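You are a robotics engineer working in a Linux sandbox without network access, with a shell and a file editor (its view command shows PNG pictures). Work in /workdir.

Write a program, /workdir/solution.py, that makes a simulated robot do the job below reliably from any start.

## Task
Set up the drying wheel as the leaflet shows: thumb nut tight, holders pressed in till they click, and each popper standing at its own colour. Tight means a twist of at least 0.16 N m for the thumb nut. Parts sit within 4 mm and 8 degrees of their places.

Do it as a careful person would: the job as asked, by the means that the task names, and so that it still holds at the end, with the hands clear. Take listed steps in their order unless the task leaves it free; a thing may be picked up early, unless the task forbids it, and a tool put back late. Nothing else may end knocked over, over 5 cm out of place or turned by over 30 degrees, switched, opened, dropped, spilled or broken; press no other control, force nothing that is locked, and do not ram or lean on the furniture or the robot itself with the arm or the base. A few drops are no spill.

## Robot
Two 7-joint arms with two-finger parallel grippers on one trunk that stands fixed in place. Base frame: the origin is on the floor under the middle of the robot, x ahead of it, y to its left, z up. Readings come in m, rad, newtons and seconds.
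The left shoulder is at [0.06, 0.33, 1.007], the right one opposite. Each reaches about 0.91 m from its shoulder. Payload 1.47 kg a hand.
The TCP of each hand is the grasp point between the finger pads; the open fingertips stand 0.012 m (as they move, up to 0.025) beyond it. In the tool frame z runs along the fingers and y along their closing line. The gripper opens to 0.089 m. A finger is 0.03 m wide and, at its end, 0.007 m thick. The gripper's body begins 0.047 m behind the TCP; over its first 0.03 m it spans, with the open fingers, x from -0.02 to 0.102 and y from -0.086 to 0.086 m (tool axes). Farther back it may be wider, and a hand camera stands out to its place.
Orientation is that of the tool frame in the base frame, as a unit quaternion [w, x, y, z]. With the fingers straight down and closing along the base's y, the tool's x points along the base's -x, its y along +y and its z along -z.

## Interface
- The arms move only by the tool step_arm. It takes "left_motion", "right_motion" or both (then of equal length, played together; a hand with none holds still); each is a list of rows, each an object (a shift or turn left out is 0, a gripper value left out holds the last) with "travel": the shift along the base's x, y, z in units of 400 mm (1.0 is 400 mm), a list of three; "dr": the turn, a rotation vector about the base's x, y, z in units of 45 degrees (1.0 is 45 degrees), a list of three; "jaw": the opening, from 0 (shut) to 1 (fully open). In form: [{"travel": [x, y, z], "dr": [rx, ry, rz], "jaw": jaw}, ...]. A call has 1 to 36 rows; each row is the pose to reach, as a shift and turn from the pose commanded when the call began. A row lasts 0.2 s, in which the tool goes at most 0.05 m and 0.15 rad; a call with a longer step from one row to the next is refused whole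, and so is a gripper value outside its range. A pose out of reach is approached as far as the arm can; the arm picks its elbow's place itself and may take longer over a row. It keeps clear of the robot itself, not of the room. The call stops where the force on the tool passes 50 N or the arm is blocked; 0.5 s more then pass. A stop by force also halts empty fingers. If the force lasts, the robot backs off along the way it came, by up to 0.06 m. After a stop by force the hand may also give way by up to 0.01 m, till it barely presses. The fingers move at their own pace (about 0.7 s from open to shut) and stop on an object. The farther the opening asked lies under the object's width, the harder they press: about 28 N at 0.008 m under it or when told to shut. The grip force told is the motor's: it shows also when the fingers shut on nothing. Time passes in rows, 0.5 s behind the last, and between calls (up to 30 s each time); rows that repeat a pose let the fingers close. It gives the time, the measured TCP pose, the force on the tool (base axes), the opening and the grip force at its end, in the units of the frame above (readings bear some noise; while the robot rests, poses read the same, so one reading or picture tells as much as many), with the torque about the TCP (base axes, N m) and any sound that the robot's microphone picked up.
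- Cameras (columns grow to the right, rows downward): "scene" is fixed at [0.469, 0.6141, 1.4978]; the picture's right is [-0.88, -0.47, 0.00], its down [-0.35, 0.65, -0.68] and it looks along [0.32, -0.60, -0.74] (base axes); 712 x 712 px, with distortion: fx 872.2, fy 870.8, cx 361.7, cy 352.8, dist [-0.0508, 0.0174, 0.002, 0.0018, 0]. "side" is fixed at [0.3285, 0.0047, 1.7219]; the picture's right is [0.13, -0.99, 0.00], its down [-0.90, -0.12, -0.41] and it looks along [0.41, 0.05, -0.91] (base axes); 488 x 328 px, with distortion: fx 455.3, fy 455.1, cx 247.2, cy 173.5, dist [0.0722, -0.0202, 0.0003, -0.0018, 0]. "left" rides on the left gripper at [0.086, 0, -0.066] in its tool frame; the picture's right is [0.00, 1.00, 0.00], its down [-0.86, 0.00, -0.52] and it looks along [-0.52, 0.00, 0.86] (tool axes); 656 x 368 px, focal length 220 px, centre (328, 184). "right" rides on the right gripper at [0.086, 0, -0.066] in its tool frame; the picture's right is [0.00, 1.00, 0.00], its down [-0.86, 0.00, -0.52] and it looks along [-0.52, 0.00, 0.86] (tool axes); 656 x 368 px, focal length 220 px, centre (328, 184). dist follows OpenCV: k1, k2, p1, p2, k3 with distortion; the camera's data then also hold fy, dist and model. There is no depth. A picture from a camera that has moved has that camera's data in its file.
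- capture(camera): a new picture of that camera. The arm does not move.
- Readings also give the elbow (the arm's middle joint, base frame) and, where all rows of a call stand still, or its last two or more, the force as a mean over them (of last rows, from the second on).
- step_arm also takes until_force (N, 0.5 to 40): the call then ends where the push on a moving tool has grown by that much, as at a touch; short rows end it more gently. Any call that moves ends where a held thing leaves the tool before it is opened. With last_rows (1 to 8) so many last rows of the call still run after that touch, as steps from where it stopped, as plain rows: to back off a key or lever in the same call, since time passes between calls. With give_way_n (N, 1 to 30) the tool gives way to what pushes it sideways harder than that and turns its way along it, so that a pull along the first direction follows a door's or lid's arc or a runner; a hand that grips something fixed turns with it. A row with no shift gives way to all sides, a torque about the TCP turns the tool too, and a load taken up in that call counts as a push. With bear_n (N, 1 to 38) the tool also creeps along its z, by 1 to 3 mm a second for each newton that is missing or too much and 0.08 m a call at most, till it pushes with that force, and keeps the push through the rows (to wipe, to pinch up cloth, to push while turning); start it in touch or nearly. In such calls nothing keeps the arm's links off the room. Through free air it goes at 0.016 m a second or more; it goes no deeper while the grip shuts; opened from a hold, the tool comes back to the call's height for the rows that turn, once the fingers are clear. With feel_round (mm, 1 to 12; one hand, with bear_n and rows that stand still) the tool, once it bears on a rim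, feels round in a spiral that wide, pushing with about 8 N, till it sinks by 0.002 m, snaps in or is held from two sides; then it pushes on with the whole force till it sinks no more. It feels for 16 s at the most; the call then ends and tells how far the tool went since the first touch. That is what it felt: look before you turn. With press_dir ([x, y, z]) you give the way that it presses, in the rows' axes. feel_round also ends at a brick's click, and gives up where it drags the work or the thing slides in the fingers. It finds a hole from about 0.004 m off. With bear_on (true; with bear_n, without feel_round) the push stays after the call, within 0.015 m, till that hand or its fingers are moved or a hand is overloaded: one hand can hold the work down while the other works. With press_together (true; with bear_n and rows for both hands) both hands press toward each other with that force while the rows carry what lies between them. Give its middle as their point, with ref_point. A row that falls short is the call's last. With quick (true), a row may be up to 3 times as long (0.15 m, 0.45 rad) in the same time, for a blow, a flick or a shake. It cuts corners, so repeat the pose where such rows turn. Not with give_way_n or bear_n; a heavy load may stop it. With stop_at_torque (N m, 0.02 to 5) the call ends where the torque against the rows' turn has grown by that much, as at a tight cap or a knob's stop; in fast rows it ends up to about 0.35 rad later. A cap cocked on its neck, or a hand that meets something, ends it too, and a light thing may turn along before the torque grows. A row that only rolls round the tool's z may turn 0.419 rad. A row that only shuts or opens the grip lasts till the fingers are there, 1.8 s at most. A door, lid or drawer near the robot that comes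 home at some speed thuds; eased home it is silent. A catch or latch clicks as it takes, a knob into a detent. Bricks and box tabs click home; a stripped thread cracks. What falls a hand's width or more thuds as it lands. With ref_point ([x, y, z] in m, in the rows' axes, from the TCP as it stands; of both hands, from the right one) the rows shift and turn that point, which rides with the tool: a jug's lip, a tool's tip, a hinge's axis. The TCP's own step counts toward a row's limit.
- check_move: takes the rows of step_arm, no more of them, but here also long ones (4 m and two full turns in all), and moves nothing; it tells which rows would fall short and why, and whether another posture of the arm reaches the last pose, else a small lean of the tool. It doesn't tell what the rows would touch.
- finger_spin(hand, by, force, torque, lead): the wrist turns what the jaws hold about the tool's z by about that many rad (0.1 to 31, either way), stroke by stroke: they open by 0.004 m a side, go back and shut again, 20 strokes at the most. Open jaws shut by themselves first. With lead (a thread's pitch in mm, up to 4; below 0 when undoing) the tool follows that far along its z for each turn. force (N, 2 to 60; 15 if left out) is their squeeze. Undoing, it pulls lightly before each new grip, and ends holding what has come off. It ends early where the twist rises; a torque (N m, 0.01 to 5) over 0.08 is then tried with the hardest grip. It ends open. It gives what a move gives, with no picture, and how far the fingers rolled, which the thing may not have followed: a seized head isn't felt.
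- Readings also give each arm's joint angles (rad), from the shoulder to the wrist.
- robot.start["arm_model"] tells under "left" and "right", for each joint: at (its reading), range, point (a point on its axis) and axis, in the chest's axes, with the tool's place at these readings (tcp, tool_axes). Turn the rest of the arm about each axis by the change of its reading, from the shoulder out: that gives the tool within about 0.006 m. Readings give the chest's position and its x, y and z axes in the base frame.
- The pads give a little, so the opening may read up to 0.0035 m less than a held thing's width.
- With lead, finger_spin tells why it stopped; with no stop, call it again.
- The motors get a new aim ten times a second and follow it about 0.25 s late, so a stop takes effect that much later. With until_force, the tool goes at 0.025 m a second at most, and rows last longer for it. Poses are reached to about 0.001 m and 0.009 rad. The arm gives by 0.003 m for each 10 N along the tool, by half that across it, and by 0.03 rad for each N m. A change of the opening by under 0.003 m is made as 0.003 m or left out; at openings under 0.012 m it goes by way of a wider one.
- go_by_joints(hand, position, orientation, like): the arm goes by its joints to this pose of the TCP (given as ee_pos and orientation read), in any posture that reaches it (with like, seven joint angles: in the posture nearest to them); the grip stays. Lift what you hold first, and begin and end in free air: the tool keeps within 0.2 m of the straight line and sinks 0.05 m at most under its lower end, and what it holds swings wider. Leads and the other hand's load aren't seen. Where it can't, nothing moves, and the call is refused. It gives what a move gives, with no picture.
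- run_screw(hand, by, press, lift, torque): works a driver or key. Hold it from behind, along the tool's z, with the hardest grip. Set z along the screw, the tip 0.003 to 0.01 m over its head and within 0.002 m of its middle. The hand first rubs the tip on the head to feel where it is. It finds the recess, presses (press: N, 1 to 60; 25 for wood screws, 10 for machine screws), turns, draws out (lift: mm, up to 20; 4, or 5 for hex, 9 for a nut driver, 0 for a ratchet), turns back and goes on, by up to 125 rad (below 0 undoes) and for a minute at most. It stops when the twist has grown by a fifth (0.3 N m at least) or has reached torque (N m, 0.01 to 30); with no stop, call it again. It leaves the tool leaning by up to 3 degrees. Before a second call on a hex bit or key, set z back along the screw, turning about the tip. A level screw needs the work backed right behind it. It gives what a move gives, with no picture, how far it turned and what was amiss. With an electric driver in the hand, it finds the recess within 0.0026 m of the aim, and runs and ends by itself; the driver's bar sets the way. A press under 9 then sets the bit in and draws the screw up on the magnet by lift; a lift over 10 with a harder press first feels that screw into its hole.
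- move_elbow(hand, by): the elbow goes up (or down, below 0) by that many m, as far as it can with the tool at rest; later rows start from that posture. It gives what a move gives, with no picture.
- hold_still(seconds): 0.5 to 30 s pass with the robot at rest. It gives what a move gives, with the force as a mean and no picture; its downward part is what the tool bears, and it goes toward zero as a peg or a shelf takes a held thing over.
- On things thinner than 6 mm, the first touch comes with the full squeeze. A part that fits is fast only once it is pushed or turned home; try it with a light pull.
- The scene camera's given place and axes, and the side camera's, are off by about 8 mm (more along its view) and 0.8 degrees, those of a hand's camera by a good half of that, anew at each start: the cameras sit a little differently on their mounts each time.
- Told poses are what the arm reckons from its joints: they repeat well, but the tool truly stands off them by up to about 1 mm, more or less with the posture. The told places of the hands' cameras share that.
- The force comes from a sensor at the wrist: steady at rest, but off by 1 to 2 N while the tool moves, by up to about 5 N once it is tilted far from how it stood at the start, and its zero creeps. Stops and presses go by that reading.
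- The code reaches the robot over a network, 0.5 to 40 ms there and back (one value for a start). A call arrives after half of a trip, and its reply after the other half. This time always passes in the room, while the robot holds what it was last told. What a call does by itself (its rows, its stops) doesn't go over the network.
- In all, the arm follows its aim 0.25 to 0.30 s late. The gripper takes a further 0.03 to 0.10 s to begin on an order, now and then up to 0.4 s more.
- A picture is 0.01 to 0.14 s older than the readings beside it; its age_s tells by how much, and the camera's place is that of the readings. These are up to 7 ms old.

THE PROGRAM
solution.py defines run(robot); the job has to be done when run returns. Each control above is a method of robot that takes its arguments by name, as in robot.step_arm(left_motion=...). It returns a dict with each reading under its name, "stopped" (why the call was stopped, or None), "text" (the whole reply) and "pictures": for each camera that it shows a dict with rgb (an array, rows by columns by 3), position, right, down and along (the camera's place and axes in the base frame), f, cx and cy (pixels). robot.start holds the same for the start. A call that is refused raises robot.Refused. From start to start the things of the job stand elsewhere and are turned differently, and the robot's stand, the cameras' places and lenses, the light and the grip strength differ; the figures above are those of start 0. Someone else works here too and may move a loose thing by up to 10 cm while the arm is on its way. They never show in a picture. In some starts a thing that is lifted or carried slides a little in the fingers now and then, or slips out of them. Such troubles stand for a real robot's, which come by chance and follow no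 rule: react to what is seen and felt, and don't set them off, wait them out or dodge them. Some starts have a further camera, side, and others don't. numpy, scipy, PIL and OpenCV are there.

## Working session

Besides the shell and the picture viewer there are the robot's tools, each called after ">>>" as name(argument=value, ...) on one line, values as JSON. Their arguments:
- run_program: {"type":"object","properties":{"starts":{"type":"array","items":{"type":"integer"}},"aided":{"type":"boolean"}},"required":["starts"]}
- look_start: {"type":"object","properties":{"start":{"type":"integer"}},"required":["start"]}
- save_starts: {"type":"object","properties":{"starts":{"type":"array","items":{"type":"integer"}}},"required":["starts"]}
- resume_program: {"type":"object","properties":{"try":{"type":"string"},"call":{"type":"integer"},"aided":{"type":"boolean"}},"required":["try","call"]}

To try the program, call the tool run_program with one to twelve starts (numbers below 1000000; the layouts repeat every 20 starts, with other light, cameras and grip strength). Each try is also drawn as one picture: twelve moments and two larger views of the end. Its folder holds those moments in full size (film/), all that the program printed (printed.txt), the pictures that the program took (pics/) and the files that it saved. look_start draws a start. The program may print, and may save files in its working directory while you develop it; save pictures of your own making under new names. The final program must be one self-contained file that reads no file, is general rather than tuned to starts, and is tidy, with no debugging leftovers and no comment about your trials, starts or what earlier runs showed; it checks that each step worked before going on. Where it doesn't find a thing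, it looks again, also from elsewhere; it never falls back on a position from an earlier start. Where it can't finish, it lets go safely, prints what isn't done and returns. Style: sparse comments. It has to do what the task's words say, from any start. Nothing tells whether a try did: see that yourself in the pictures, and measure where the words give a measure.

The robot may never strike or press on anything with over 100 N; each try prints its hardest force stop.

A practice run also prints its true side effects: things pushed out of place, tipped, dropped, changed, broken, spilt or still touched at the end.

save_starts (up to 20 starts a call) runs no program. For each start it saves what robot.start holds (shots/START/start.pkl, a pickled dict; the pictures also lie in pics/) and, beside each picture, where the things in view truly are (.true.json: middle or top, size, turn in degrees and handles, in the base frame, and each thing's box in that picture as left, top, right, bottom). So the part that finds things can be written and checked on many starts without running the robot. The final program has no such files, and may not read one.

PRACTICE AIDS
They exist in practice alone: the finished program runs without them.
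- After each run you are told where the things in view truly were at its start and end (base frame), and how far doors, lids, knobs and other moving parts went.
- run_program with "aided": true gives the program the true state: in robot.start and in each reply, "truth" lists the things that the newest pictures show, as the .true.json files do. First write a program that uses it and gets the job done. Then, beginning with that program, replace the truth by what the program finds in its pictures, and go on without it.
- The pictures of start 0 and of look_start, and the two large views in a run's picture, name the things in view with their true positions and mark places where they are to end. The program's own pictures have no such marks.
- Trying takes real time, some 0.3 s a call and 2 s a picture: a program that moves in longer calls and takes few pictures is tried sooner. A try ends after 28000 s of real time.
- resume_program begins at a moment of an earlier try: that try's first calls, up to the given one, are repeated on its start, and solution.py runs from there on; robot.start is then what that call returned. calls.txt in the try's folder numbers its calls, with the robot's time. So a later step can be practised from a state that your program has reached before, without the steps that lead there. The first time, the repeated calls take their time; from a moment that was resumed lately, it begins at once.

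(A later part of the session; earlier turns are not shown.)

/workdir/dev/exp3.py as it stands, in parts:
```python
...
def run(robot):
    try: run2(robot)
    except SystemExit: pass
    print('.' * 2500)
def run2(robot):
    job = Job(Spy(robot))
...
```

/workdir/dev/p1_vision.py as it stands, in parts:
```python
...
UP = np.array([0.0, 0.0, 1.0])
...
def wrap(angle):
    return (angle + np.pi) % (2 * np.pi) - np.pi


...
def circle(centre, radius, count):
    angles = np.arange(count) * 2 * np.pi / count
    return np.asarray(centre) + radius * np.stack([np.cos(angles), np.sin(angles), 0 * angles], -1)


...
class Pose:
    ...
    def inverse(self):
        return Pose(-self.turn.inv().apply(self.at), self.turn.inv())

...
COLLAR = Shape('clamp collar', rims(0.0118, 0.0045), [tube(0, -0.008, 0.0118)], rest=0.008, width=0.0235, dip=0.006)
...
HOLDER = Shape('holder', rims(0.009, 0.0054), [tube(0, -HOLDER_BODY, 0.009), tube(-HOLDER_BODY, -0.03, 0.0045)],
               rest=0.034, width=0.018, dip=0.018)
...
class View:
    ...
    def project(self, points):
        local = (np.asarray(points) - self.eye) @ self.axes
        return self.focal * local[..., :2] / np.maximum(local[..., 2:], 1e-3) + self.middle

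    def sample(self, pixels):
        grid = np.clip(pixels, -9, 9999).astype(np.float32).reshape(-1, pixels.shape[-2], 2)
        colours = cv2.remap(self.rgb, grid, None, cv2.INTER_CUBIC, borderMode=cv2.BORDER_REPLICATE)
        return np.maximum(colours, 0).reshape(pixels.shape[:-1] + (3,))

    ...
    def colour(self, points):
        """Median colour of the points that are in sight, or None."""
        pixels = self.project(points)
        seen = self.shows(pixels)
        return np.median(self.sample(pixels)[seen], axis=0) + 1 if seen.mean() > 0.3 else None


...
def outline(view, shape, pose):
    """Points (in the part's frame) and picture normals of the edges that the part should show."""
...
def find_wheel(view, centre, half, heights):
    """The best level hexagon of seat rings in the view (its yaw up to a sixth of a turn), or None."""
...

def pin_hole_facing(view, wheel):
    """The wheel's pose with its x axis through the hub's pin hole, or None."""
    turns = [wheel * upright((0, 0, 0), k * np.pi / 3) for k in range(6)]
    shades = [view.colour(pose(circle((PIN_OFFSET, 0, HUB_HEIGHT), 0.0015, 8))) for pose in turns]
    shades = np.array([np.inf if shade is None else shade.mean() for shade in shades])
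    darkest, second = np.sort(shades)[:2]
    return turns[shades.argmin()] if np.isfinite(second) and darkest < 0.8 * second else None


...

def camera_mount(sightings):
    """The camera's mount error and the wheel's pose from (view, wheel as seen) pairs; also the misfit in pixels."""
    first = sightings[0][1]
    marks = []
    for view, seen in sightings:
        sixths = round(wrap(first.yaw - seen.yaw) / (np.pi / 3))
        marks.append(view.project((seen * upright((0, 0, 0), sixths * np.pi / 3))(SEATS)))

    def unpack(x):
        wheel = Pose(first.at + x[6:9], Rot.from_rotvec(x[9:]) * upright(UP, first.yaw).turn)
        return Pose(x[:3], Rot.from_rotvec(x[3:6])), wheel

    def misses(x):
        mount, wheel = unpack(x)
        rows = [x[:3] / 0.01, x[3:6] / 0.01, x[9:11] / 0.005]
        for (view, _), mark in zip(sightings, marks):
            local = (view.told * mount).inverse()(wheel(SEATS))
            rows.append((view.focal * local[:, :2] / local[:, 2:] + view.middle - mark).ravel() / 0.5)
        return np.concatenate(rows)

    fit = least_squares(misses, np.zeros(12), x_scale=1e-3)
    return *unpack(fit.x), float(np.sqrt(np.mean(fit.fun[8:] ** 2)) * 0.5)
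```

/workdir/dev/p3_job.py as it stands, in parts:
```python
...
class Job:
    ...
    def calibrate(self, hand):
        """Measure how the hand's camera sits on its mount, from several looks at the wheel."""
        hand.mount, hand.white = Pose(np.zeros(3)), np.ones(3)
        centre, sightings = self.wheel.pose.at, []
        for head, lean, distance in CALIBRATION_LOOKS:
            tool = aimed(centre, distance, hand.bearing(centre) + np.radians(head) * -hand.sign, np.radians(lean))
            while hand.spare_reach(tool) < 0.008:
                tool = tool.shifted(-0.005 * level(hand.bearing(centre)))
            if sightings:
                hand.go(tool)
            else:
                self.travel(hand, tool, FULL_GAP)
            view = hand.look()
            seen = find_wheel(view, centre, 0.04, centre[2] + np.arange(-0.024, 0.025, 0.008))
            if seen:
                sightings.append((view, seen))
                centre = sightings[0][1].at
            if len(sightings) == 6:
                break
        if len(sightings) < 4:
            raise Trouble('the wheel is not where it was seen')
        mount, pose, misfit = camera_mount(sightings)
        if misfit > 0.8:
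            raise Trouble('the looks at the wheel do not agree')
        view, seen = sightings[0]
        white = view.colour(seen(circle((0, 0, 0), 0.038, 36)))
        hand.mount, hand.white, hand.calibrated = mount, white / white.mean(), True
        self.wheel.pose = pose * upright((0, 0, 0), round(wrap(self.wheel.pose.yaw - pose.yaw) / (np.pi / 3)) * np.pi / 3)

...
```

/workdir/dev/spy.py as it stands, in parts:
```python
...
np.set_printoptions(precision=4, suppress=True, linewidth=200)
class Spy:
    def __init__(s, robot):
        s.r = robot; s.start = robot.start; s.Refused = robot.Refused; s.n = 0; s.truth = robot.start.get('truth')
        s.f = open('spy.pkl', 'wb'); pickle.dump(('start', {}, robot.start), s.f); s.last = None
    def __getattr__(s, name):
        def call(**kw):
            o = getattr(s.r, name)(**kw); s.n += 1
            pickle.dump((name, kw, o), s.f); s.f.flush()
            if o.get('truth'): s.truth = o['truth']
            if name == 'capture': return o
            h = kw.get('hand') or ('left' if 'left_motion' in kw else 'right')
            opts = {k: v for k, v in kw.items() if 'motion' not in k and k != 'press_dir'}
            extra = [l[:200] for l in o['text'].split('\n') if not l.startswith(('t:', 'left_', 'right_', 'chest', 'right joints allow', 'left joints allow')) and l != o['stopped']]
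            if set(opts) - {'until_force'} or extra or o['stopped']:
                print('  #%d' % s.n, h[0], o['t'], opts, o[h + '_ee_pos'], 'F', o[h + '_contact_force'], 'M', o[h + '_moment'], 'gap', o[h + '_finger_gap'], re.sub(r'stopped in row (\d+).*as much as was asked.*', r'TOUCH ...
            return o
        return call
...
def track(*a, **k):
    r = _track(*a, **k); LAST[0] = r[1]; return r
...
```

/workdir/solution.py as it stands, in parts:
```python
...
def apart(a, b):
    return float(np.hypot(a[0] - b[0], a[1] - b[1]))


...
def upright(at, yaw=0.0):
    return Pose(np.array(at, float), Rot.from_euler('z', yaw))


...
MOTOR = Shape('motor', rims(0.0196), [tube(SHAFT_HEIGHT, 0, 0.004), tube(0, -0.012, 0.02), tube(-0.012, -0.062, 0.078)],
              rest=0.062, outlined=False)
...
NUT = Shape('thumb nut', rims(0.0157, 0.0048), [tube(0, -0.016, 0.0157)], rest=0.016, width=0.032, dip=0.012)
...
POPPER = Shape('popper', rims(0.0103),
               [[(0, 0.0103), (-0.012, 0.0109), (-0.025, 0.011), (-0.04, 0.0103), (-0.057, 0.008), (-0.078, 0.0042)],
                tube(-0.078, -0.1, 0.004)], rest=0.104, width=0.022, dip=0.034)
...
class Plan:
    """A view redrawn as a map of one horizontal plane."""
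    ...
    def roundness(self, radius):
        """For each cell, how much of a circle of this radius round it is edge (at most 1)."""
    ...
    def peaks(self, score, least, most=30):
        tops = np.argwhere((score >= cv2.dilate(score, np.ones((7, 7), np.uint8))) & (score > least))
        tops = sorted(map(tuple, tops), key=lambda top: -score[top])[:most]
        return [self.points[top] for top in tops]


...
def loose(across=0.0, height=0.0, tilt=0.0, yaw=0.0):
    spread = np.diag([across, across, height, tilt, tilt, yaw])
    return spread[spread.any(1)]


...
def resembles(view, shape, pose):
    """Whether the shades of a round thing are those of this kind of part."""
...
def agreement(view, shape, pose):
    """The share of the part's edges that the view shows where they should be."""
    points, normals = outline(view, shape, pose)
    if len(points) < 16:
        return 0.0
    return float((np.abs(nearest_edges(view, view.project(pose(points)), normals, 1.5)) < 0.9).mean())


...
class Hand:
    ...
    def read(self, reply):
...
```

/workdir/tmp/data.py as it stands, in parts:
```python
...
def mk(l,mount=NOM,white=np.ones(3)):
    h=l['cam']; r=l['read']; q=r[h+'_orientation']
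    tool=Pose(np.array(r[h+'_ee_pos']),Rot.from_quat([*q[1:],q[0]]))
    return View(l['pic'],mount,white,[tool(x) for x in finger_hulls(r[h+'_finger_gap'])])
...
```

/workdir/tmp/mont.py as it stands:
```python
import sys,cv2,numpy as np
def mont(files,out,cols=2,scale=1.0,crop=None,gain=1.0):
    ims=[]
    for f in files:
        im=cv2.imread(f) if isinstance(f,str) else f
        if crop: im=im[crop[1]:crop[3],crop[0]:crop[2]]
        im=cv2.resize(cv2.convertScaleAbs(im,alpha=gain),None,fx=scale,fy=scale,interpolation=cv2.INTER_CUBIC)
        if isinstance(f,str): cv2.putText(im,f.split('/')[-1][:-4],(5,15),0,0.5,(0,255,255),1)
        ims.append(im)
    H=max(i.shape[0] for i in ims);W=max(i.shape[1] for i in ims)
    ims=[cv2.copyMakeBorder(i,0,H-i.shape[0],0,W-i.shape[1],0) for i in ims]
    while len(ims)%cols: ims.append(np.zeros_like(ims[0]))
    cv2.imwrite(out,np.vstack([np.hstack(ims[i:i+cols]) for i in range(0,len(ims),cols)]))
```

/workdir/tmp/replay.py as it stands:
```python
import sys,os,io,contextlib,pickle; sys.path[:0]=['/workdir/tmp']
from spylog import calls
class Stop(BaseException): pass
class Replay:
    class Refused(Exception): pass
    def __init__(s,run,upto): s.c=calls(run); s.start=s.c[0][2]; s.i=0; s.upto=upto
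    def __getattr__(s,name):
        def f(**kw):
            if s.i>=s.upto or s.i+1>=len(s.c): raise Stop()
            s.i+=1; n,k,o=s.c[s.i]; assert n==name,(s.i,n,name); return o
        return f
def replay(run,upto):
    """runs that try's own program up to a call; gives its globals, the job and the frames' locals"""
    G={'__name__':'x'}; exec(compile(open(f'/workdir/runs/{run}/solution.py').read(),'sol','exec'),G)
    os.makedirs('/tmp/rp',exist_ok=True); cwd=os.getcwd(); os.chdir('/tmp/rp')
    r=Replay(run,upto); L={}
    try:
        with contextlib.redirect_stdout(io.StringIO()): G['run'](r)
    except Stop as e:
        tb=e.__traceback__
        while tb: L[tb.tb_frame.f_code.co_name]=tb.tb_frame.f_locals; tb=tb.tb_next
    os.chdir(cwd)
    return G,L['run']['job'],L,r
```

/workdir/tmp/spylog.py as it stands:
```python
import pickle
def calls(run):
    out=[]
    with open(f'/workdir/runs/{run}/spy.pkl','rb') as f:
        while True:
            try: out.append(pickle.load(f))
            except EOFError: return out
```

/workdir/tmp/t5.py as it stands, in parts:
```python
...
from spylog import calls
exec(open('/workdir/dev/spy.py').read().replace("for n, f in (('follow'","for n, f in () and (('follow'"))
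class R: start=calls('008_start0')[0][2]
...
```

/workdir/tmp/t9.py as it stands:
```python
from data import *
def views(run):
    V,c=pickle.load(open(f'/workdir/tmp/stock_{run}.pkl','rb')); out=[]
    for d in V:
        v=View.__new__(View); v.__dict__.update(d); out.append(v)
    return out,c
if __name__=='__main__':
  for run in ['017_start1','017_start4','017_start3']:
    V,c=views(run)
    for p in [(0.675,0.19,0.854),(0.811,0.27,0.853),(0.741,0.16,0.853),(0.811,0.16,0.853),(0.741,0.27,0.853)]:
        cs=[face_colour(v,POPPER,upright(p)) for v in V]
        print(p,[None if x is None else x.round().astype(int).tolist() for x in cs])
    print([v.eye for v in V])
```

```bash
cd /workdir; python3 - <<'EOF'
s=open('dev/spy.py').read()
s=s.replace("class Spy:","""import builtins
_log = []
def print(*a, **k):
    if not _log: _log.append(open('log.txt', 'w'))
    builtins.print(*a, **k, file=_log[0], flush=True)
    if a and str(a[0]).startswith(('!!!', 'Not done', 'Done')): builtins.print(*a, **k)
class Spy:""")
open('dev/spy.py','w').write(s)
s=open('dev/exp3.py').read()
s=s.replace("    print('.' * 2500)\n","")
open('dev/exp3.py','w').write(s)
EOF
grep -h "STOCK\|TROUBLE" runs/019_start{2,3,5,8}/printed.txt | cut -c1-120
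cd tmp; cat > t7.py <<'EOF'
from replay import *
import numpy as np, cv2, pickle
for run in sys.argv[1:]:
    G={'__name__':'x'}; exec(compile(open(f'/workdir/runs/{run}/solution.py').read(),'sol','exec'),G)
    got={}
    def spy(views,shape,centre,half):
        got['views']=list(views); got['c']=np.array(centre)+[0,0,0.104-shape.rest]; raise Stop()
    G['find_parts']=spy
    os.chdir('/tmp/rp')
    try:
        with contextlib.redirect_stdout(io.StringIO()): G['run'](Replay(run,999))
    except Stop: pass
    V=[dict(vars(v),told=None) for v in got['views']]
    pickle.dump((V,got['c']),open(f'/workdir/tmp/stock_{run}.pkl','wb'))
    print(run,len(V))
EOF
python3 t7.py 019_start{0,2,3,5,6,7,8,9}
cat > t10.py <<'EOF'
from t9 import *
T={'motor':[(.676,.025)],'clamp collar':[(.596,-.11)],'thumb nut':[(.596,-.185)],'holder':list(product((.586,.656),(.16,.215,.27))),'popper':list(product((.741,.811),(.16,.215,.27)))}
for run in sys.argv[1:]:
    V,c=views(run)
    for sh in (MOTOR,NUT,POPPER):
        centre=(c[0],c[1],c[2]-0.104+sh.rest); seen=[]
        for view in V:
            plan=Plan(view,centre,0.42,0.001)
            score=sum(plan.roundness(r) for _,r in sh.rims)/len(sh.rims)
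            for point in plan.peaks(score,0.3):
                if any(apart(point,p)<0.006 for p in seen) or not resembles(view,sh,upright(point)): continue
                near=sorted(V,key=lambda o:apart(o.eye,point))[:4]
                pose,_=track(near,sh,upright(point),loose(0.002,0.001),(2,1.5)); seen.append(pose.at)
                a=[agreement(o,sh,pose) for o in near]; r=[resembles(o,sh,pose) for o in near]
                ok=any(apart(pose.at,t)<0.004 for t in T[sh.name])
                if ok or sorted(a)[-2]>0.45: print(run[-6:],sh.name[:6],'TRUE ' if ok else 'false',np.round(pose.at*1000).astype(int),np.array(a),np.array(r,int))
EOF
python3 t10.py 019_start9 019_start6 019_start2
```

```text
!!! TROUBLE survey () Trouble('not in sight: motor')
!!! TROUBLE survey () Trouble('not in sight: motor')
STOCK mat 750.3 [('wheel', [756, -154, 758]), ('motor', [904, -133, 813]), ('clamp ', [596, -109, 758]), ('thumb ', [596
!!! TROUBLE mount_wheel () Trouble('the wheel is out of reach')
!!! TROUBLE survey () Trouble('not in sight: motor')
019_start0 7
019_start2 7
019_start3 7
019_start5 7
019_start6 7
019_start7 7
019_start8 7
019_start9 7
start9 motor TRUE  [674  25 811] [0.5  0.38 0.   0.35] [1 0 0 1]
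start9 motor false [671  17 811] [0.5  0.45 0.5  0.  ] [1 0 1 0]
start9 motor false [740 176 811] [0.75 0.7  0.45 0.6 ] [0 0 1 0]
start9 motor false [936 115 811] [0.67 0.62 0.   0.  ] [1 1 0 0]
start9 motor false [931 162 811] [0.53 0.45 0.   0.  ] [1 1 0 0]
start9 motor TRUE  [678  26 811] [0.4  0.47 0.   0.95] [1 0 0 1]
start9 thumb  TRUE  [ 597 -185  765] [0.84 0.73 0.41 0.  ] [1 1 1 0]
start9 thumb  false [ 754 -142  765] [0.47 0.42 0.45 0.54] [1 1 1 1]
start9 thumb  false [ 427 -112  765] [0.66 0.67 0.   0.  ] [1 1 0 0]
start9 thumb  false [573 177 766] [0.56 0.53 0.54 0.59] [0 1 1 0]
start9 thumb  false [572 234 766] [0.43 0.57 0.57 0.64] [0 1 0 1]
start9 thumb  false [ 608 -184  765] [0.5  0.52 0.49 0.  ] [1 1 1 0]
start9 thumb  false [ 794 -309  765] [0.49 0.51 0.56 0.61] [1 1 0 0]
start9 thumb  false [655  59 765] [0.56 0.43 0.5  0.33] [1 1 1 1]
start9 thumb  false [ 753 -149  765] [0.47 0.38 0.33 0.46] [1 0 1 0]
start9 thumb  false [646 281 766] [0.52 0.42 0.53 0.55] [1 1 1 1]
start9 thumb  false [572 279 765] [0.53 0.54 0.   0.51] [1 1 0 1]
start9 thumb  false [636  13 765] [0.55 0.47 0.44 0.41] [1 1 1 1]
start9 thumb  false [651 216 766] [0.44 0.48 0.66 0.49] [0 0 1 0]
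start9 thumb  false [577 157 765] [0.61 0.58 0.46 0.65] [1 1 1 1]
start9 thumb  false [651 273 765] [0.44 0.51 0.62 0.42] [0 0 1 1]
start9 thumb  false [576 215 765] [0.48 0.49 0.69 0.49] [0 0 1 1]
start9 thumb  false [994 110 765] [0.5  0.59 0.   0.  ] [0 0 0 0]
start9 thumb  false [985 163 765] [0.55 0.54 0.   0.  ] [1 0 0 0]
start9 thumb  false [967 108 766] [0.44 0.49 0.56 0.  ] [1 1 1 0]
start9 thumb  false [960  48 765] [0.55 0.66 0.   0.  ] [1 0 0 0]
start9 thumb  false [976 -52 765] [0.55 0.   0.51 0.  ] [0 0 1 0]
start9 thumb  false [657 155 766] [0.45 0.68 0.53 0.49] [0 1 0 0]
start9 thumb  false [581 270 766] [0.53 0.43 0.   0.46] [1 0 0 1]
start9 thumb  false [583 155 766] [0.53 0.69 0.51 0.38] [0 1 0 0]
start9 thumb  false [ 608 -167  765] [0.59 0.55 0.52 0.  ] [1 1 1 0]
start9 thumb  false [482 125 765] [0.55 0.54 0.45 0.  ] [1 0 1 0]
start9 thumb  false [658 277 765] [0.48 0.56 0.5  0.5 ] [0 1 1 1]
start9 thumb  false [ 601 -174  765] [0.69 0.55 0.5  0.  ] [1 1 1 0]
start9 thumb  false [452 178 765] [0.69 0.57 0.56 0.  ] [1 1 0 0]
start9 thumb  false [ 603 -165  765] [0.56 0.56 0.54 0.  ] [1 1 1 0]
start9 thumb  false [682  -3 765] [0.58 0.53 0.44 0.42] [1 1 1 1]
start9 thumb  false [718 -39 765] [0.53 0.67 0.66 0.47] [1 1 1 1]
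start9 thumb  false [672  27 765] [0.53 0.54 0.35 0.47] [1 1 0 1]
start9 thumb  false [698  28 766] [0.64 0.57 0.42 0.43] [1 1 0 1]
start9 thumb  false [478 -41 765] [0.77 0.56 0.   0.53] [1 1 0 1]
start9 thumb  false [653 286 766] [0.59 0.46 0.46 0.49] [1 1 1 0]
start9 popper false [ 669 -174  854] [0.51 0.73 0.53 0.  ] [0 1 0 0]
start9 popper false [ 743 -130  854] [0.47 0.69 0.45 0.29] [0 1 0 0]
start9 popper false [ 705 -108  854] [0.51 0.67 0.44 0.18] [0 1 0 0]
start9 popper false [ 707 -195  854] [0.65 0.69 0.47 0.53] [0 1 1 1]
start9 popper false [ 745 -174  853] [0.45 0.63 0.48 0.42] [0 1 0 0]
start9 popper false [ 668 -130  853] [0.55 0.69 0.58 0.  ] [0 1 0 0]
start9 popper false [589 112 853] [0.63 0.68 0.68 0.55] [0 0 0 0]
start9 popper false [590  72 853] [0.69 0.45 0.42 0.  ] [0 0 0 0]
start9 popper false [636  51 853] [0.31 0.49 0.46 0.48] [0 0 0 0]
start9 popper false [637  79 853] [0.5  0.48 0.57 0.56] [0 0 0 0]
start9 popper false [ 600 -266  854] [0.56 0.53 0.53 0.  ] [1 0 1 0]
start9 popper false [589 122 854] [0.63 0.54 0.62 0.46] [0 0 0 0]
start9 popper false [590  51 853] [0.6  0.63 0.52 0.6 ] [0 0 0 0]
start9 popper false [ 591 -346  853] [0.56 0.   0.56 0.  ] [1 0 0 0]
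start9 popper false [ 708 -175  854] [0.8  0.49 0.53 0.48] [1 0 0 0]
start9 popper false [ 745 -109  853] [0.67 0.47 0.56 0.45] [1 0 0 0]
start9 popper false [ 747 -196  853] [0.71 0.44 0.52 0.45] [1 0 1 0]
start9 popper false [ 784 -174  853] [0.66 0.51 0.44 0.43] [1 0 0 0]
start9 popper false [ 774 -265  853] [0.51 0.52 0.56 0.51] [1 0 0 0]
start9 popper false [798 131 853] [0.62 0.56 0.54 0.56] [0 1 0 0]
start9 popper false [676  59 853] [0.54 0.42 0.47 0.45] [0 0 0 0]
start9 popper false [628 100 854] [0.54 0.63 0.55 0.  ] [0 0 0 0]
start9 popper false [ 724 -109  854] [0.38 0.54 0.42 0.76] [0 0 0 1]
start9 popper false [799 -65 853] [0.55 0.68 0.52 0.57] [0 1 0 0]
start9 popper false [ 762 -131  854] [0.46 0.37 0.65 0.36] [0 0 1 0]
start9 popper false [761 -43 853] [0.71 0.61 0.55 0.65] [1 0 0 0]
start9 popper TRUE  [740 161 853] [0.47 0.38 0.79 0.3 ] [1 1 1 1]
start9 popper TRUE  [808 271 852] [0.43 0.49 0.79 0.  ] [1 1 1 0]
start9 popper TRUE  [738 271 852] [0.41 0.3  0.37 0.78] [1 1 0 1]
start9 popper TRUE  [810 162 853] [0.49 0.89 0.37 0.4 ] [1 1 1 0]
start9 popper TRUE  [739 215 853] [0.53 0.53 0.42 0.8 ] [1 1 1 1]
start9 popper TRUE  [809 216 853] [0.55 0.44 0.86 0.53] [1 1 1 0]
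start9 popper false [931 -87 853] [0.52 0.41 0.   0.5 ] [1 0 0 0]
start9 popper false [695 198 853] [0.63 0.51 0.54 0.5 ] [0 0 1 1]
start9 popper false [643 197 852] [0.53 0.52 0.58 0.5 ] [0 1 1 1]
start9 popper false [ 789 -228  853] [0.47 0.53 0.5  0.44] [0 0 1 0]
start9 popper false [794 -23 853] [0.59 0.54 0.47 0.71] [0 0 0 1]
start9 popper false [719 -68 854] [0.49 0.32 0.46 0.49] [0 0 0 0]
start9 popper false [757 -89 853] [0.59 0.44 0.51 0.46] [0 0 0 0]
start9 popper false [756  -1 853] [0.54 0.64 0.57 0.57] [0 0 0 1]
start9 popper false [718 -25 853] [0.45 0.53 0.46 0.56] [0 0 0 0]
start9 popper false [637 221 853] [0.58 0.4  0.54 0.5 ] [0 1 1 0]
start9 popper false [685 165 853] [0.45 0.64 0.43 0.42] [1 0 1 0]
start9 popper false [645 165 853] [0.44 0.65 0.53 0.5 ] [0 0 1 1]
start9 popper false [751 348 854] [0.51 0.54 0.48 0.48] [0 1 0 0]
start9 popper false [638 182 853] [0.42 0.56 0.6  0.55] [1 0 1 1]
start9 popper false [685 220 853] [0.57 0.62 0.54 0.58] [0 1 1 0]
start9 popper false [685 181 853] [0.57 0.48 0.61 0.46] [1 0 1 1]
start9 popper false [727 368 853] [0.48 0.57 0.55 0.45] [1 1 0 0]
start9 popper false [660 374 854] [0.57 0.55 0.47 0.52] [1 1 1 0]
start9 popper false [693 -47 854] [0.56 0.56 0.75 0.48] [0 0 0 0]
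start9 popper false [768  -2 853] [0.64 0.57 0.56 0.52] [0 0 0 0]
start9 popper false [730  20 853] [0.6  0.51 0.44 0.38] [0 0 0 0]
start9 popper false [691  -3 853] [0.41 0.44 0.5  0.45] [0 0 0 0]
start9 popper false [659 218 854] [0.58 0.63 0.49 0.5 ] [1 0 0 0]
start9 popper false [795 172 854] [0.51 0.42 0.49 0.51] [1 1 1 0]
start9 popper false [659 178 853] [0.58 0.55 0.6  0.53] [1 0 0 0]
start9 popper false [662 261 853] [0.53 0.63 0.54 0.53] [1 0 0 0]
start9 popper false [612 181 854] [0.43 0.6  0.4  0.66] [0 0 0 0]
start9 popper false [794 220 853] [0.62 0.51 0.38 0.42] [1 1 1 0]
start9 popper false [654 261 853] [0.62 0.67 0.59 0.52] [1 0 0 0]
start9 popper false [660 204 853] [0.58 0.57 0.56 0.49] [1 0 0 0]
start9 popper false [612 204 853] [0.48 0.46 0.56 0.49] [0 1 0 0]
start9 popper false [659 226 853] [0.59 0.62 0.48 0.43] [1 0 0 0]
start9 popper false [791 269 853] [0.58 0.52 0.37 0.  ] [0 1 0 0]
start9 popper false [666 -65 854] [0.53 0.49 0.39 0.55] [0 0 0 0]
start9 popper false [741 -21 853] [0.56 0.63 0.43 0.49] [0 0 0 0]
start9 popper false [666 -22 853] [0.48 0.6  0.43 0.51] [0 0 0 0]
start9 popper false [742 -63 853] [0.44 0.46 0.42 0.51] [0 0 0 0]
start9 popper false [586 162 854] [0.58 0.61 0.49 0.38] [1 0 0 0]
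start9 popper false [634 164 853] [0.51 0.54 0.55 0.52] [1 0 1 0]
start9 popper false [585 201 854] [0.56 0.59 0.56 0.49] [1 0 0 0]
start9 popper false [585 210 854] [0.56 0.45 0.47 0.51] [1 0 0 0]
start9 popper false [632 242 853] [0.62 0.54 0.47 0.5 ] [0 1 0 0]
start9 popper false [587 169 853] [0.65 0.59 0.43 0.45] [1 0 0 0]
start9 popper false [585 242 853] [0.69 0.49 0.51 0.5 ] [1 0 0 0]
start9 popper false [634 204 853] [0.47 0.39 0.44 0.55] [0 1 1 0]
start9 popper false [ 716 -140  853] [0.41 0.46 0.64 0.44] [0 0 1 0]
start9 popper false [752 -73 853] [0.57 0.42 0.51 0.5 ] [0 0 1 0]
start9 popper false [ 753 -118  853] [0.51 0.49 0.36 0.52] [0 1 0 1]
start9 popper false [ 677 -118  853] [0.51 0.51 0.76 0.  ] [0 0 1 0]
start9 popper false [714 -52 853] [0.4  0.7  0.72 0.54] [0 0 1 0]
start9 popper false [677 -74 853] [0.5  0.64 0.71 0.67] [0 0 1 0]
start9 popper false [645 127 853] [0.63 0.54 0.46 0.57] [0 1 0 0]
start9 popper false [645 121 853] [0.53 0.51 0.54 0.48] [0 1 0 0]
start9 popper false [645 158 853] [0.48 0.59 0.54 0.51] [0 0 0 1]
start9 popper false [596 157 853] [0.58 0.64 0.57 0.52] [0 0 1 0]
start9 popper false [597 169 854] [0.44 0.53 0.48 0.52] [0 0 0 1]
start9 popper false [597 129 854] [0.71 0.55 0.68 0.56] [0 1 0 0]
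start9 popper false [ 608 -213  854] [0.59 0.51 0.54 0.  ] [0 0 1 0]
start9 popper false [604 306 853] [0.61 0.51 0.53 0.52] [0 0 0 1]
start9 popper false [ 626 -271  853] [0.55 0.41 0.54 0.  ] [1 0 1 0]
start9 popper false [597 109 853] [0.62 0.61 0.47 0.47] [0 1 0 0]
start9 popper false [ 638 -275  853] [0.6  0.56 0.54 0.  ] [1 0 1 0]
start6 motor TRUE  [676  25 811] [0.9  1.   0.   0.95] [1 0 0 1]
start6 motor false [909 -98 812] [0.45 0.62 0.   0.  ] [1 1 0 0]
start6 motor false [942  41 812] [0.55 0.78 0.   0.  ] [1 1 0 0]
start6 thumb  TRUE  [ 596 -186  765] [0.84 0.92 0.92 0.  ] [1 1 1 0]
start6 thumb  false [ 453 -162  766] [0.61 0.47 0.   0.  ] [1 1 0 0]
start6 thumb  false [596 145 766] [0.48 0.41 0.46 0.45] [1 1 1 1]
start6 thumb  false [665 145 766] [0.38 0.46 0.54 0.41] [1 1 1 1]
start6 thumb  false [ 607 -187  765] [0.53 0.5  0.42 0.  ] [1 1 1 0]
start6 thumb  false [578 235 766] [0.5  0.45 0.56 0.42] [0 0 0 0]
start6 thumb  false [ 792 -309  766] [0.54 0.46 0.44 0.46] [1 1 0 1]
start6 thumb  false [575 281 765] [0.35 0.5  0.   0.46] [1 1 0 1]
start6 thumb  false [649 281 766] [0.41 0.45 0.64 0.56] [1 1 0 1]
start6 thumb  false [778 204 766] [0.55 0.43 0.49 0.41] [1 0 0 0]
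start6 thumb  false [652 159 765] [0.44 0.46 0.53 0.45] [0 0 1 0]
start6 thumb  false [652 217 766] [0.36 0.45 0.59 0.46] [0 0 1 1]
start6 thumb  false [577 216 765] [0.39 0.5  0.53 0.42] [0 0 1 1]
start6 thumb  false [581 271 766] [0.49 0.43 0.   0.53] [1 0 0 1]
start6 thumb  false [661 158 766] [0.48 0.47 0.53 0.38] [0 1 1 0]
start6 thumb  false [439  71 766] [0.73 0.47 0.69 0.  ] [1 0 1 0]
start6 thumb  false [ 595 -174  765] [0.52 0.45 0.49 0.  ] [1 1 1 0]
start6 thumb  false [472 125 766] [0.62 0.   0.49 0.  ] [1 0 1 0]
start6 thumb  false [ 600 -166  766] [0.52 0.49 0.36 0.  ] [1 1 1 0]
start6 thumb  false [661 216 766] [0.52 0.5  0.53 0.49] [0 0 1 0]
start6 thumb  false [660 274 766] [0.33 0.39 0.55 0.5 ] [0 1 1 1]
start6 thumb  false [467 -41 766] [0.67 0.   0.   0.52] [1 0 0 0]
start6 thumb  false [ 602 -176  766] [0.55 0.42 0.51 0.  ] [1 1 1 0]
start6 thumb  false [584 283 766] [0.47 0.4  0.   0.56] [1 1 0 1]
start6 thumb  false [402 -41 766] [0.56 0.61 0.39 0.  ] [0 0 0 0]
start6 thumb  false [541  27 765] [0.57 0.   0.33 0.52] [1 0 1 0]
start6 thumb  false [455  36 766] [0.56 0.51 0.55 0.  ] [1 1 1 0]
start6 popper false [ 669 -176  854] [0.48 0.53 0.35 0.  ] [0 1 0 0]
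start6 popper false [ 615 -311  854] [0.55 0.   0.45 0.  ] [1 0 1 0]
start6 popper false [639 145 853] [0.46 0.35 0.33 0.51] [0 0 0 1]
start6 popper false [639 124 854] [0.44 0.48 0.48 0.29] [0 0 0 0]
start6 popper false [638  87 854] [0.41 0.15 0.46 0.47] [0 0 0 0]
start6 popper false [ 706 -131  853] [0.5  0.33 0.23 0.47] [1 0 0 0]
start6 popper TRUE  [811 160 854] [0.85 0.95 0.84 0.55] [1 1 1 0]
start6 popper TRUE  [741 160 853] [0.89 0.88 0.88 0.92] [1 1 1 1]
start6 popper TRUE  [741 269 853] [0.86 0.83 0.8  0.73] [1 1 0 1]
start6 popper TRUE  [810 270 853] [0.74 0.88 0.76 0.  ] [1 1 1 0]
start6 popper TRUE  [741 215 853] [0.82 0.82 0.83 0.93] [1 1 1 1]
start6 popper TRUE  [810 215 853] [0.81 0.83 0.87 0.48] [1 1 1 0]
start6 popper false [643 204 853] [0.4  0.52 0.5  0.42] [0 0 1 0]
start6 popper false [644 184 853] [0.41 0.51 0.55 0.44] [0 0 0 1]
start6 popper false [681 222 854] [0.41 0.53 0.46 0.4 ] [0 1 1 0]
start6 popper false [640 165 854] [0.53 0.37 0.51 0.4 ] [0 0 1 1]
start6 popper false [632 221 853] [0.45 0.57 0.54 0.32] [0 1 1 0]
start6 popper false [681 181 854] [0.53 0.32 0.58 0.37] [1 0 1 1]
start6 popper false [633 183 854] [0.52 0.32 0.55 0.48] [1 0 1 0]
start6 popper false [657 217 854] [0.51 0.46 0.47 0.47] [1 0 0 0]
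start6 popper false [657 183 854] [0.5  0.62 0.47 0.57] [1 0 0 0]
start6 popper false [657 259 854] [0.57 0.46 0.45 0.37] [1 0 0 0]
start6 popper false [793 169 855] [0.47 0.37 0.6  0.3 ] [1 1 1 0]
start6 popper false [657 177 854] [0.38 0.49 0.52 0.55] [1 0 0 0]
start6 popper false [656 266 854] [0.39 0.51 0.54 0.33] [1 0 0 0]
start6 popper false [790 218 854] [0.53 0.66 0.46 0.31] [1 1 1 0]
start6 popper false [733 267 854] [0.49 0.42 0.49 0.45] [1 1 1 0]
start6 popper false [790 266 854] [0.43 0.57 0.47 0.58] [0 1 0 0]
start6 popper false [583 244 853] [0.52 0.43 0.   0.49] [1 0 0 0]
start6 popper false [584 182 853] [0.55 0.47 0.35 0.48] [1 0 0 0]
start6 popper false [616 377 854] [0.55 0.56 0.51 0.31] [1 1 0 0]
start6 popper false [645 122 854] [0.5  0.53 0.5  0.44] [0 1 0 0]
start6 popper false [646 162 854] [0.49 0.44 0.51 0.48] [0 0 0 1]
start6 popper false [646 170 854] [0.44 0.42 0.48 0.51] [0 0 0 1]
start6 popper false [596 172 854] [0.55 0.33 0.37 0.51] [0 0 0 1]
start6 popper false [645 129 854] [0.45 0.41 0.5  0.43] [0 0 1 0]
start6 popper false [731 201 855] [0.52 0.5  0.38 0.37] [1 1 0 1]
start2 motor TRUE  [675  25 812] [0.9  0.95 0.   0.93] [1 0 0 1]
start2 thumb  TRUE  [ 595 -184  767] [0.55 0.58 0.59 0.  ] [1 1 1 0]
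start2 thumb  false [650 217 766] [0.45 0.46 0.49 0.39] [0 0 1 0]
start2 thumb  false [575 216 766] [0.44 0.48 0.5  0.33] [0 0 1 1]
start2 thumb  false [655 155 766] [0.55 0.48 0.68 0.47] [0 0 0 0]
start2 thumb  false [581 155 767] [0.48 0.5  0.55 0.42] [0 0 0 0]
start2 popper TRUE  [810 161 854] [0.83 0.87 0.73 0.5 ] [1 1 1 0]
start2 popper TRUE  [740 161 854] [0.58 0.77 0.64 0.74] [1 1 1 1]
start2 popper TRUE  [739 271 854] [0.65 0.88 0.69 0.74] [1 1 0 1]
start2 popper TRUE  [810 271 853] [0.6  0.74 0.65 0.  ] [1 1 1 0]
start2 popper TRUE  [740 216 854] [0.84 0.55 0.74 0.72] [1 1 1 1]
start2 popper TRUE  [810 216 854] [0.81 0.71 0.79 0.3 ] [1 1 1 0]
start2 popper false [655 260 853] [0.58 0.32 0.55 0.3 ] [1 0 0 0]
start2 popper false [655 267 853] [0.49 0.23 0.53 0.16] [1 0 0 0]
start2 popper false [789 219 854] [0.3  0.39 0.45 0.58] [1 1 1 0]
```

```bash
cd /workdir/tmp; cat > t12.py <<'EOF'
from data import *
from spylog import calls
def tool(o,h):
    q=o[h+'_orientation']; return Pose(np.array(o[h+'_ee_pos']),Rot.from_quat([*q[1:],q[0]]))
def caps(run):
    c=calls(run); out=[]; last=None
    for i,(n,k,o) in enumerate(c):
        if n=='capture':
            h=k['camera']
            if h in('left','right'): out.append(dict(i=i,cam=h,read=last,pic=o['pictures'][h],truth=o.get('truth'),reply=o))
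        else: last=o
    return out
if __name__=='__main__':
  for run in sys.argv[1:]:
    C=caps(run); S=[]
    for l in C[1:7]:
        v=mk(l); w=find_wheel(v,np.array([.756,-.155,.757]),0.04,0.757+np.arange(-0.024,0.025,0.008))
        t=tool(l['read'],l['cam']); d=t.inverse()*v.told
        if w: S.append((v,w))
        if len(sys.argv)==2: print(l['i'],l['pic'].get('age_s'),d.at*1000,np.degrees(d.turn.as_rotvec()),w and (w.at*1000,np.degrees(w.yaw).round(1),np.degrees(w.tilt).round(1)))
    m,p,mis=camera_mount(S); print(run,len(S),m.at*1000,np.degrees(m.turn.as_rotvec()),p.at*1000,np.degrees(p.yaw).round(2),'misfit %.2f'%mis, 'f',C[1]['pic']['f'], [k for k in C[1]['pic'] if k not in ('rgb','position','right','down','along','f','cx','cy')])
EOF
python3 t12.py 019_start9;  python3 t12.py 019_start{0,2,3,5,6,7,8}
```

```text
7 0.034 [ 87.1   -0.16 -66.59] [-24.42 -24.43  87.56] (array([ 753.39, -152.02,  769.78]), np.float64(0.2), np.float64(0.3))
9 0.033 [ 86.27  -0.46 -66.67] [-24.46 -24.35  87.57] (array([ 758.8 , -154.13,  769.73]), np.float64(0.2), np.float64(0.3))
11 0.035 [ 86.89  -0.36 -66.45] [-24.37 -24.53  87.62] (array([ 752.89, -151.75,  769.93]), np.float64(0.2), np.float64(0.3))
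13 0.03 [ 86.77  -0.33 -66.65] [-24.31 -24.41  87.65] (array([ 758.15, -150.98,  769.83]), np.float64(0.2), np.float64(0.4))
15 0.054 [ 87.18  -0.01 -66.75] [-24.42 -24.43  87.67] (array([ 754.34, -151.7 ,  770.34]), np.float64(0.2), np.float64(0.6))
17 0.045 [ 86.21   0.68 -66.86] [-24.3  -24.41  87.75] (array([ 752.11, -151.57,  769.42]), np.float64(0.2), np.float64(0.6))
019_start9 6 [ 1.8  -3.48 12.56] [-0.3   0.15 -0.64] [ 756.17 -153.81  757.27] 0.85 misfit 0.23 f 219.8 ['age_s']
019_start0 6 [-1.4  -1.27 11.2 ] [0.09 0.2  0.01] [ 756.42 -155.7   757.6 ] -0.23 misfit 0.06 f 219.8 ['age_s']
019_start2 6 [-3.84  2.14  0.04] [-0.27 -0.16 -0.68] [ 755.23 -154.13  757.99] 0.26 misfit 0.28 f 219.8 ['age_s']
019_start3 6 [ 1.32  3.2  -1.59] [ 0.3   0.1  -0.12] [ 755.98 -154.08  757.91] 0.26 misfit 0.32 f 219.8 ['age_s']
019_start5 6 [-0.95 -1.15 -2.3 ] [-0.24  0.37  0.23] [ 756.36 -154.47  758.33] 0.01 misfit 0.14 f 219.8 ['age_s']
019_start6 6 [-1.36  1.67 -5.2 ] [ 0.2   0.29 -0.12] [ 756.23 -155.12  757.82] 0.01 misfit 0.11 f 219.8 ['age_s']
019_start7 6 [ 3.   -3.92 -9.84] [-0.26  0.12 -0.12] [ 756.05 -154.54  757.82] 0.26 misfit 0.16 f 219.8 ['age_s']
019_start8 6 [ 1.74 -3.41 -4.29] [0.23 0.32 0.07] [ 755.75 -154.55  757.44] 0.5 misfit 0.10 f 219.8 ['age_s']
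```

```bash
cd /workdir/tmp; cat > t13.py <<'EOF'
from t12 import *
C=caps('018_start4')
print(C[0]['reply'].keys())
for l in C[-22:]:
    v=mk(l); t=tool(l['read'],l['cam']); d=t.inverse()*v.told
    print(l['i'],l['pic'].get('age_s'),v.told.at*1000,d.at*1000,np.degrees(d.turn.as_rotvec()))
EOF
python3 t13.py; sed -n 1,20p ../runs/019_start9/calls.txt
```

```text
dict_keys(['stopped', 'text', 'taken', 'truth', 'pictures'])
121 0.034 [ 644.9   47.6 1045.4] [ 86.57  -0.15 -66.11] [-24.29 -24.38  87.63]
123 0.02 [ 649.    47.8 1046.6] [ 86.51  -0.35 -66.25] [-24.38 -24.34  87.58]
128 0.018 [ 661.6   41.3 1020.2] [ 86.66  -0.44 -66.49] [-24.33 -24.39  87.54]
129 0.034 [ 661.6   41.3 1020.2] [ 86.66  -0.44 -66.49] [-24.34 -24.39  87.54]
131 0.02 [ 660.3   41.9 1020.2] [ 86.49  -0.39 -66.14] [-24.35 -24.29  87.55]
134 0.034 [ 659.9   41.8 1066.6] [ 86.38  -0.49 -66.56] [-24.33 -24.28  87.66]
135 0.04 [ 659.9   41.8 1066.6] [ 86.38  -0.49 -66.56] [-24.33 -24.28  87.66]
139 0.025 [809.6 264.5 975.5] [ 86.81  -0.26 -66.37] [-24.4  -24.26  87.57]
143 0.02 [809.2 263.3 929.8] [ 86.78  -0.09 -66.27] [-24.32 -24.42  87.59]
149 0.024 [ 653.2  -47.6 1028.8] [ 86.39  -0.5  -66.54] [-24.36 -24.36  87.59]
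153 0.033 [ 662.5  -60.6 1001.6] [ 86.54  -0.3  -66.12] [-24.33 -24.35  87.52]
154 0.016 [ 662.5  -60.6 1001.6] [ 86.54  -0.3  -66.12] [-24.33 -24.35  87.52]
156 0.025 [ 661.9  -58.7 1002.9] [ 86.53  -0.64 -66.63] [-24.36 -24.29  87.52]
159 0.039 [ 662.2  -58.2 1048.8] [ 86.52  -0.2  -66.34] [-24.43 -24.42  87.5 ]
160 0.046 [ 662.2  -58.2 1048.8] [ 86.52  -0.2  -66.34] [-24.43 -24.42  87.5 ]
163 0.045 [ 676.7   26.3 1079.6] [ 86.5   -0.33 -66.44] [-24.33 -24.42  87.56]
164 0.015 [ 676.7   26.3 1079.6] [ 86.5   -0.33 -66.44] [-24.33 -24.42  87.57]
165 0.032 [ 676.8   26.3 1079.6] [ 86.59  -0.35 -66.39] [-24.34 -24.43  87.58]
166 0.015 [ 676.8   26.2 1079.6] [ 86.61  -0.25 -66.37] [-24.34 -24.43  87.58]
167 0.031 [ 676.7   26.2 1079.6] [ 86.52  -0.23 -66.42] [-24.34 -24.43  87.58]
168 0.015 [ 676.7   26.2 1079.6] [ 86.52  -0.23 -66.42] [-24.35 -24.44  87.58]
169 0.041 [ 676.8   26.2 1079.5] [ 86.56  -0.25 -66.29] [-24.35 -24.44  87.59]
1 3.1 s go_by_joints
2 6.4 s go_by_joints
3 9.2 s step_arm
4 9.2 s capture
5 11.7 s step_arm
6 12.7 s step_arm
7 12.7 s capture
8 15.8 s step_arm
9 15.8 s capture
10 18.9 s step_arm
11 18.9 s capture
12 20.5 s step_arm
13 20.5 s capture
14 23.2 s step_arm
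15 23.2 s capture
16 25.6 s step_arm
17 25.7 s capture
18 26.9 s step_arm
19 31.5 s step_arm
20 31.6 s capture
```

```bash
cd /workdir/tmp; cat > t14.py <<'EOF'
from t12 import *
def mount2(S,pr,kin,krot,lev):
    first=S[0][1]; seen=[]
    for v,w in S:
        w=w*upright((0,0,0),round(wrap(first.yaw-w.yaw)/(np.pi/3))*np.pi/3); seen.append((v.told,v.told.inverse()*w))
    def unpack(x): return Pose(x[:3],Rot.from_rotvec(x[3:6])),Pose(first.at+x[6:9],Rot.from_rotvec(x[9:])*upright(UP,first.yaw).turn)
    def misses(x):
        m,w=unpack(x); rows=[x[:3]/(0.004,0.004,0.01),x[3:6]/pr,x[9:11]/lev]
        for told,s in seen:
            off=w.inverse()*told*m*s; rows+=[off.at/kin,off.turn.as_rotvec()/krot]
        return np.concatenate(rows)
    f=least_squares(misses,np.zeros(12),x_scale=1e-3); return *unpack(f.x),np.sqrt(np.mean(f.fun[8:]**2))
runs=['019_start%d'%k for k in (0,2,3,5,6,7,8,9)]
D={}
for run in runs:
    C=caps(run); S=[]
    for l in C[1:7]:
        v=mk(l); w=find_wheel(v,np.array([.756,-.155,.757]),0.04,0.757+np.arange(-0.024,0.025,0.008))
        if w: S.append((v,w))
    D[run]=(C,S)
HS=list(product((.586,.656),(.16,.215,.27)))
def rate(C,m):
    E=[]
    for l in C[8:15]:
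        v=mk(l,m)
        for sh,pts in ((HOLDER,HS),(COLLAR,[(.596,-.11)]),(POPPER,list(product((.741,.811),(.16,.215,.27))))):
            for p in pts:
                p=upright((*p,0.749+sh.rest))
                if apart(v.eye,p.at)<0.17:
                    q,met=track([v],sh,p,loose(0.004))
                    if met>0.6: E.append(np.linalg.norm(q.at-p.at))
    return np.mean(E)*1000
for name,f in [('old',camera_mount),('a',lambda S:mount2(S,0.005,0.0006,0.004,0.002)),('b',lambda S:mount2(S,0.005,0.0004,0.003,0.005)),('c',lambda S:mount2(S,0.005,0.0008,0.002,0.001))]:
    print(name)
    R=[]
    for run in runs:
        C,S=D[run]; m,p,mis=f(S)
        R.append([*(p.at*1000-(756,-155,757)),np.degrees(wrap(p.yaw*6)/6),mis,rate(C,m)])
    R=np.array(R); print(R.T)
EOF
python3 t14.py
```

```text
old
[[ 0.42 -0.77 -0.02  0.36  0.23  0.05 -0.25  0.17]
 [-0.7   0.87  0.92  0.53 -0.12  0.46  0.45  1.19]
 [ 0.6   0.99  0.91  1.33  0.82  0.82  0.44  0.27]
 [-0.23  0.26  0.26  0.01  0.01  0.26  0.5   0.85]
 [ 0.06  0.28  0.32  0.14  0.11  0.16  0.1   0.23]
 [ 0.89  1.38  0.97  0.72  0.47  0.54  0.99  1.59]]
a
[[ 0.39 -0.7  -0.01  0.38  0.26  0.01 -0.26  0.09]
 [-0.69  0.9   0.99  0.48 -0.07  0.51  0.44  1.25]
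 [ 0.96  1.    0.3   1.25  0.55  0.68  0.31  0.71]
 [-0.16 -0.05  0.26  0.2  -0.06  0.2   0.46  0.28]
 [ 0.23  0.46  0.46  0.3   0.27  0.25  0.17  0.31]
 [ 0.84  1.14  0.99  0.62  0.37  0.43  0.98  0.81]]
b
[[ 0.41 -0.72 -0.02  0.38  0.24  0.02 -0.24  0.12]
 [-0.69  0.91  0.99  0.48 -0.07  0.51  0.44  1.25]
 [ 0.82  1.06  0.36  1.25  0.66  0.66  0.26  0.47]
 [-0.11  0.01  0.3   0.2  -0.05  0.23  0.44  0.3 ]
 [ 0.27  0.52  0.64  0.4   0.36  0.34  0.22  0.41]
 [ 0.82  1.29  1.07  0.62  0.35  0.46  0.95  0.84]]
c
[[ 0.37 -0.7   0.01  0.38  0.28  0.   -0.28  0.04]
 [-0.69  0.86  0.99  0.45 -0.08  0.51  0.44  1.26]
 [ 1.12  0.81  0.2   1.2   0.43  0.64  0.37  0.94]
 [ 0.    0.32  0.43  0.4   0.07  0.28  0.45  0.36]
 [ 0.37  0.62  0.55  0.37  0.35  0.32  0.26  0.4 ]
 [ 0.85  1.28  1.09  0.79  0.42  0.53  0.95  0.93]]
```

```bash
cd /workdir; python3 - <<'EOF'
def sub(f,a,b):
    s=open(f).read(); assert s.count(a)==1,(f,a,s.count(a)); open(f,'w').write(s.replace(a,b))
V,H,J,S='dev/p1_vision.py','dev/p2_hand.py','dev/p3_job.py','dev/p4_steps.py'
s=open(V).read(); i=s.index('def camera_mount')
s=s[:i]+'''def camera_mount(sightings):
    """The camera's mount error and the wheel's pose from (view, wheel as seen) pairs.
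    Also gives the misfit, in units of what the arm's own errors explain."""
    first = sightings[0][1]

    def unpack(x):
        wheel = Pose(first.at + x[6:9], Rot.from_rotvec(x[9:]) * upright(UP, first.yaw).turn)
        return Pose(x[:3], Rot.from_rotvec(x[3:6])), wheel

    def misses(x):
        mount, wheel = unpack(x)
        rows = [x[:3] / (0.004, 0.004, 0.01), x[3:6] / 0.005, x[9:11] / 0.002]
        for view, seen in sightings:
            off = wheel.inverse() * view.told * mount * view.told.inverse() * facing_like(seen, first)
            rows += [off.at / 0.0006, off.turn.as_rotvec() / 0.004]
        return np.concatenate(rows)

    fit = least_squares(misses, np.zeros(12), x_scale=1e-3)
    return *unpack(fit.x), float(np.sqrt(np.mean(fit.fun[8:] ** 2)))

'''
open(V,'w').write(s)
sub(V,"def pin_hole_facing(view, wheel):",'''def facing_like(wheel, other):
    """The wheel's pose, counted by sixths of a turn to face as the other does."""
    return wheel * upright((0, 0, 0), round(wrap(other.yaw - wheel.yaw) / (np.pi / 3)) * np.pi / 3)


def pin_hole_facing(view, wheel):''')
sub(J,"self.wheel.pose = pose * upright((0, 0, 0), round(wrap(self.wheel.pose.yaw - pose.yaw) / (np.pi / 3)) * np.pi / 3)","self.wheel.pose = facing_like(pose, self.wheel.pose)")
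sub(J,"if misfit > 0.8:","if misfit > 1.5:")
EOF
cd tmp; cat > t15.py <<'EOF'
from t12 import *
def survey(run):
    C=caps(run); S=[]
    for l in C[1:7]:
        v=mk(l); w=find_wheel(v,np.array([.756,-.155,.757]),0.04,0.757+np.arange(-0.024,0.025,0.008))
        if w: S.append((v,w))
    m,p,_=camera_mount(S); white=S[0][0].colour(S[0][1](circle((0,0,0),0.038,36)))
    return [mk(l,m,white/white.mean()) for l in C[8:15]]
HS=list(product((.586,.656),(.16,.215,.27))); PS=list(product((.741,.811),(.16,.215,.27)))
T={MOTOR:[(.676,.025)],COLLAR:[(.596,-.11)],NUT:[(.596,-.185)],HOLDER:HS,POPPER:PS}
runs=['019_start%d'%k for k in (0,2,3,5,6,7,8,9)]
def strength(view,pixels,normals):
    steps=np.arange(-2.5,2.51,0.25)
    strips=np.sqrt(view.sample(pixels[:,None]+steps[None,:,None]*normals[:,None])+4)
    slope=np.linalg.norm(gaussian_filter1d(strips,2.5,axis=1,order=1),axis=2)*4
    return slope[:,6:-6].max(1)
if __name__=='__main__':
  rng=np.random.default_rng(0)
  for run in runs:
    V=survey(run); v=V[0]
    px=rng.uniform((20,20),(636,250),(2000,2)); a=rng.uniform(0,7,2000)
    g=np.sqrt(v.rgb+4); fl=np.median(np.linalg.norm(cv2.Sobel(g,cv2.CV_32F,1,0,scale=1/8),axis=2))
    print(run,'floor %.3f'%fl,'random',np.percentile(strength(v,px,np.c_[np.cos(a),np.sin(a)]),[25,50,75]),end=' ')
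    for sh in T:
        R=[]
        for v in V:
            for p in T[sh]:
                p=upright((*p,0.749+sh.rest))
                if apart(v.eye,p.at)<0.15:
                    q,met=track([v],sh,p,loose(0.003)); pts,n=outline(v,sh,q)
                    if len(pts): R+=list(strength(v,v.project(q(pts)),n))
        print(sh.name[:3],np.percentile(R,[20,40,60]),end=' ')
    print()
EOF
python3 t15.py
```

```text
019_start0 floor 0.063 random [0.06 0.11 0.29] mot [0.83 1.46 1.86] cla [3.77 4.84 5.73] thu [0.64 1.13 2.91] hol [1.63 2.37 2.98] pop [0.82 1.15 1.58] 
019_start2 floor 0.062 random [0.07 0.11 0.32] mot [0.52 0.88 1.18] cla [2.59 3.37 4.05] thu [0.52 0.8  1.76] hol [1.13 1.57 1.99] pop [0.64 0.9  1.2 ] 
019_start3 floor 0.063 random [0.07 0.11 0.32] mot [0.56 0.99 1.28] cla [2.88 3.89 4.39] thu [0.54 0.88 1.95] hol [1.27 1.78 2.28] pop [0.69 0.98 1.33] 
019_start5 floor 0.144 random [0.18 0.27 0.45] mot [0.84 1.41 1.88] cla [3.35 4.23 4.81] thu [0.59 0.93 1.9 ] hol [1.71 2.3  2.83] pop [0.77 1.05 1.46] 
019_start6 floor 0.087 random [0.1  0.16 0.37] mot [0.83 1.63 2.12] cla [4.17 5.56 6.2 ] thu [0.79 1.33 2.41] hol [1.77 2.46 3.18] pop [0.92 1.29 1.74] 
019_start7 floor 0.106 random [0.13 0.2  0.38] mot [1.   1.53 1.98] cla [3.96 5.74 6.58] thu [0.8  1.35 3.16] hol [2.08 2.99 3.67] pop [0.93 1.33 1.74] 
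019_start8 floor 0.069 random [0.07 0.13 0.3 ] mot [0.93 1.81 2.29] cla [4.13 5.23 5.79] thu [0.83 1.09 2.04] hol [1.9  2.65 3.26] pop [0.94 1.31 1.71] 
019_start9 floor 0.137 random [0.18 0.27 0.44] mot [0.79 1.42 1.95] cla [3.83 4.89 5.76] thu [0.61 1.1  2.62] hol [1.67 2.47 3.1 ] pop [0.86 1.22 1.61] 
```

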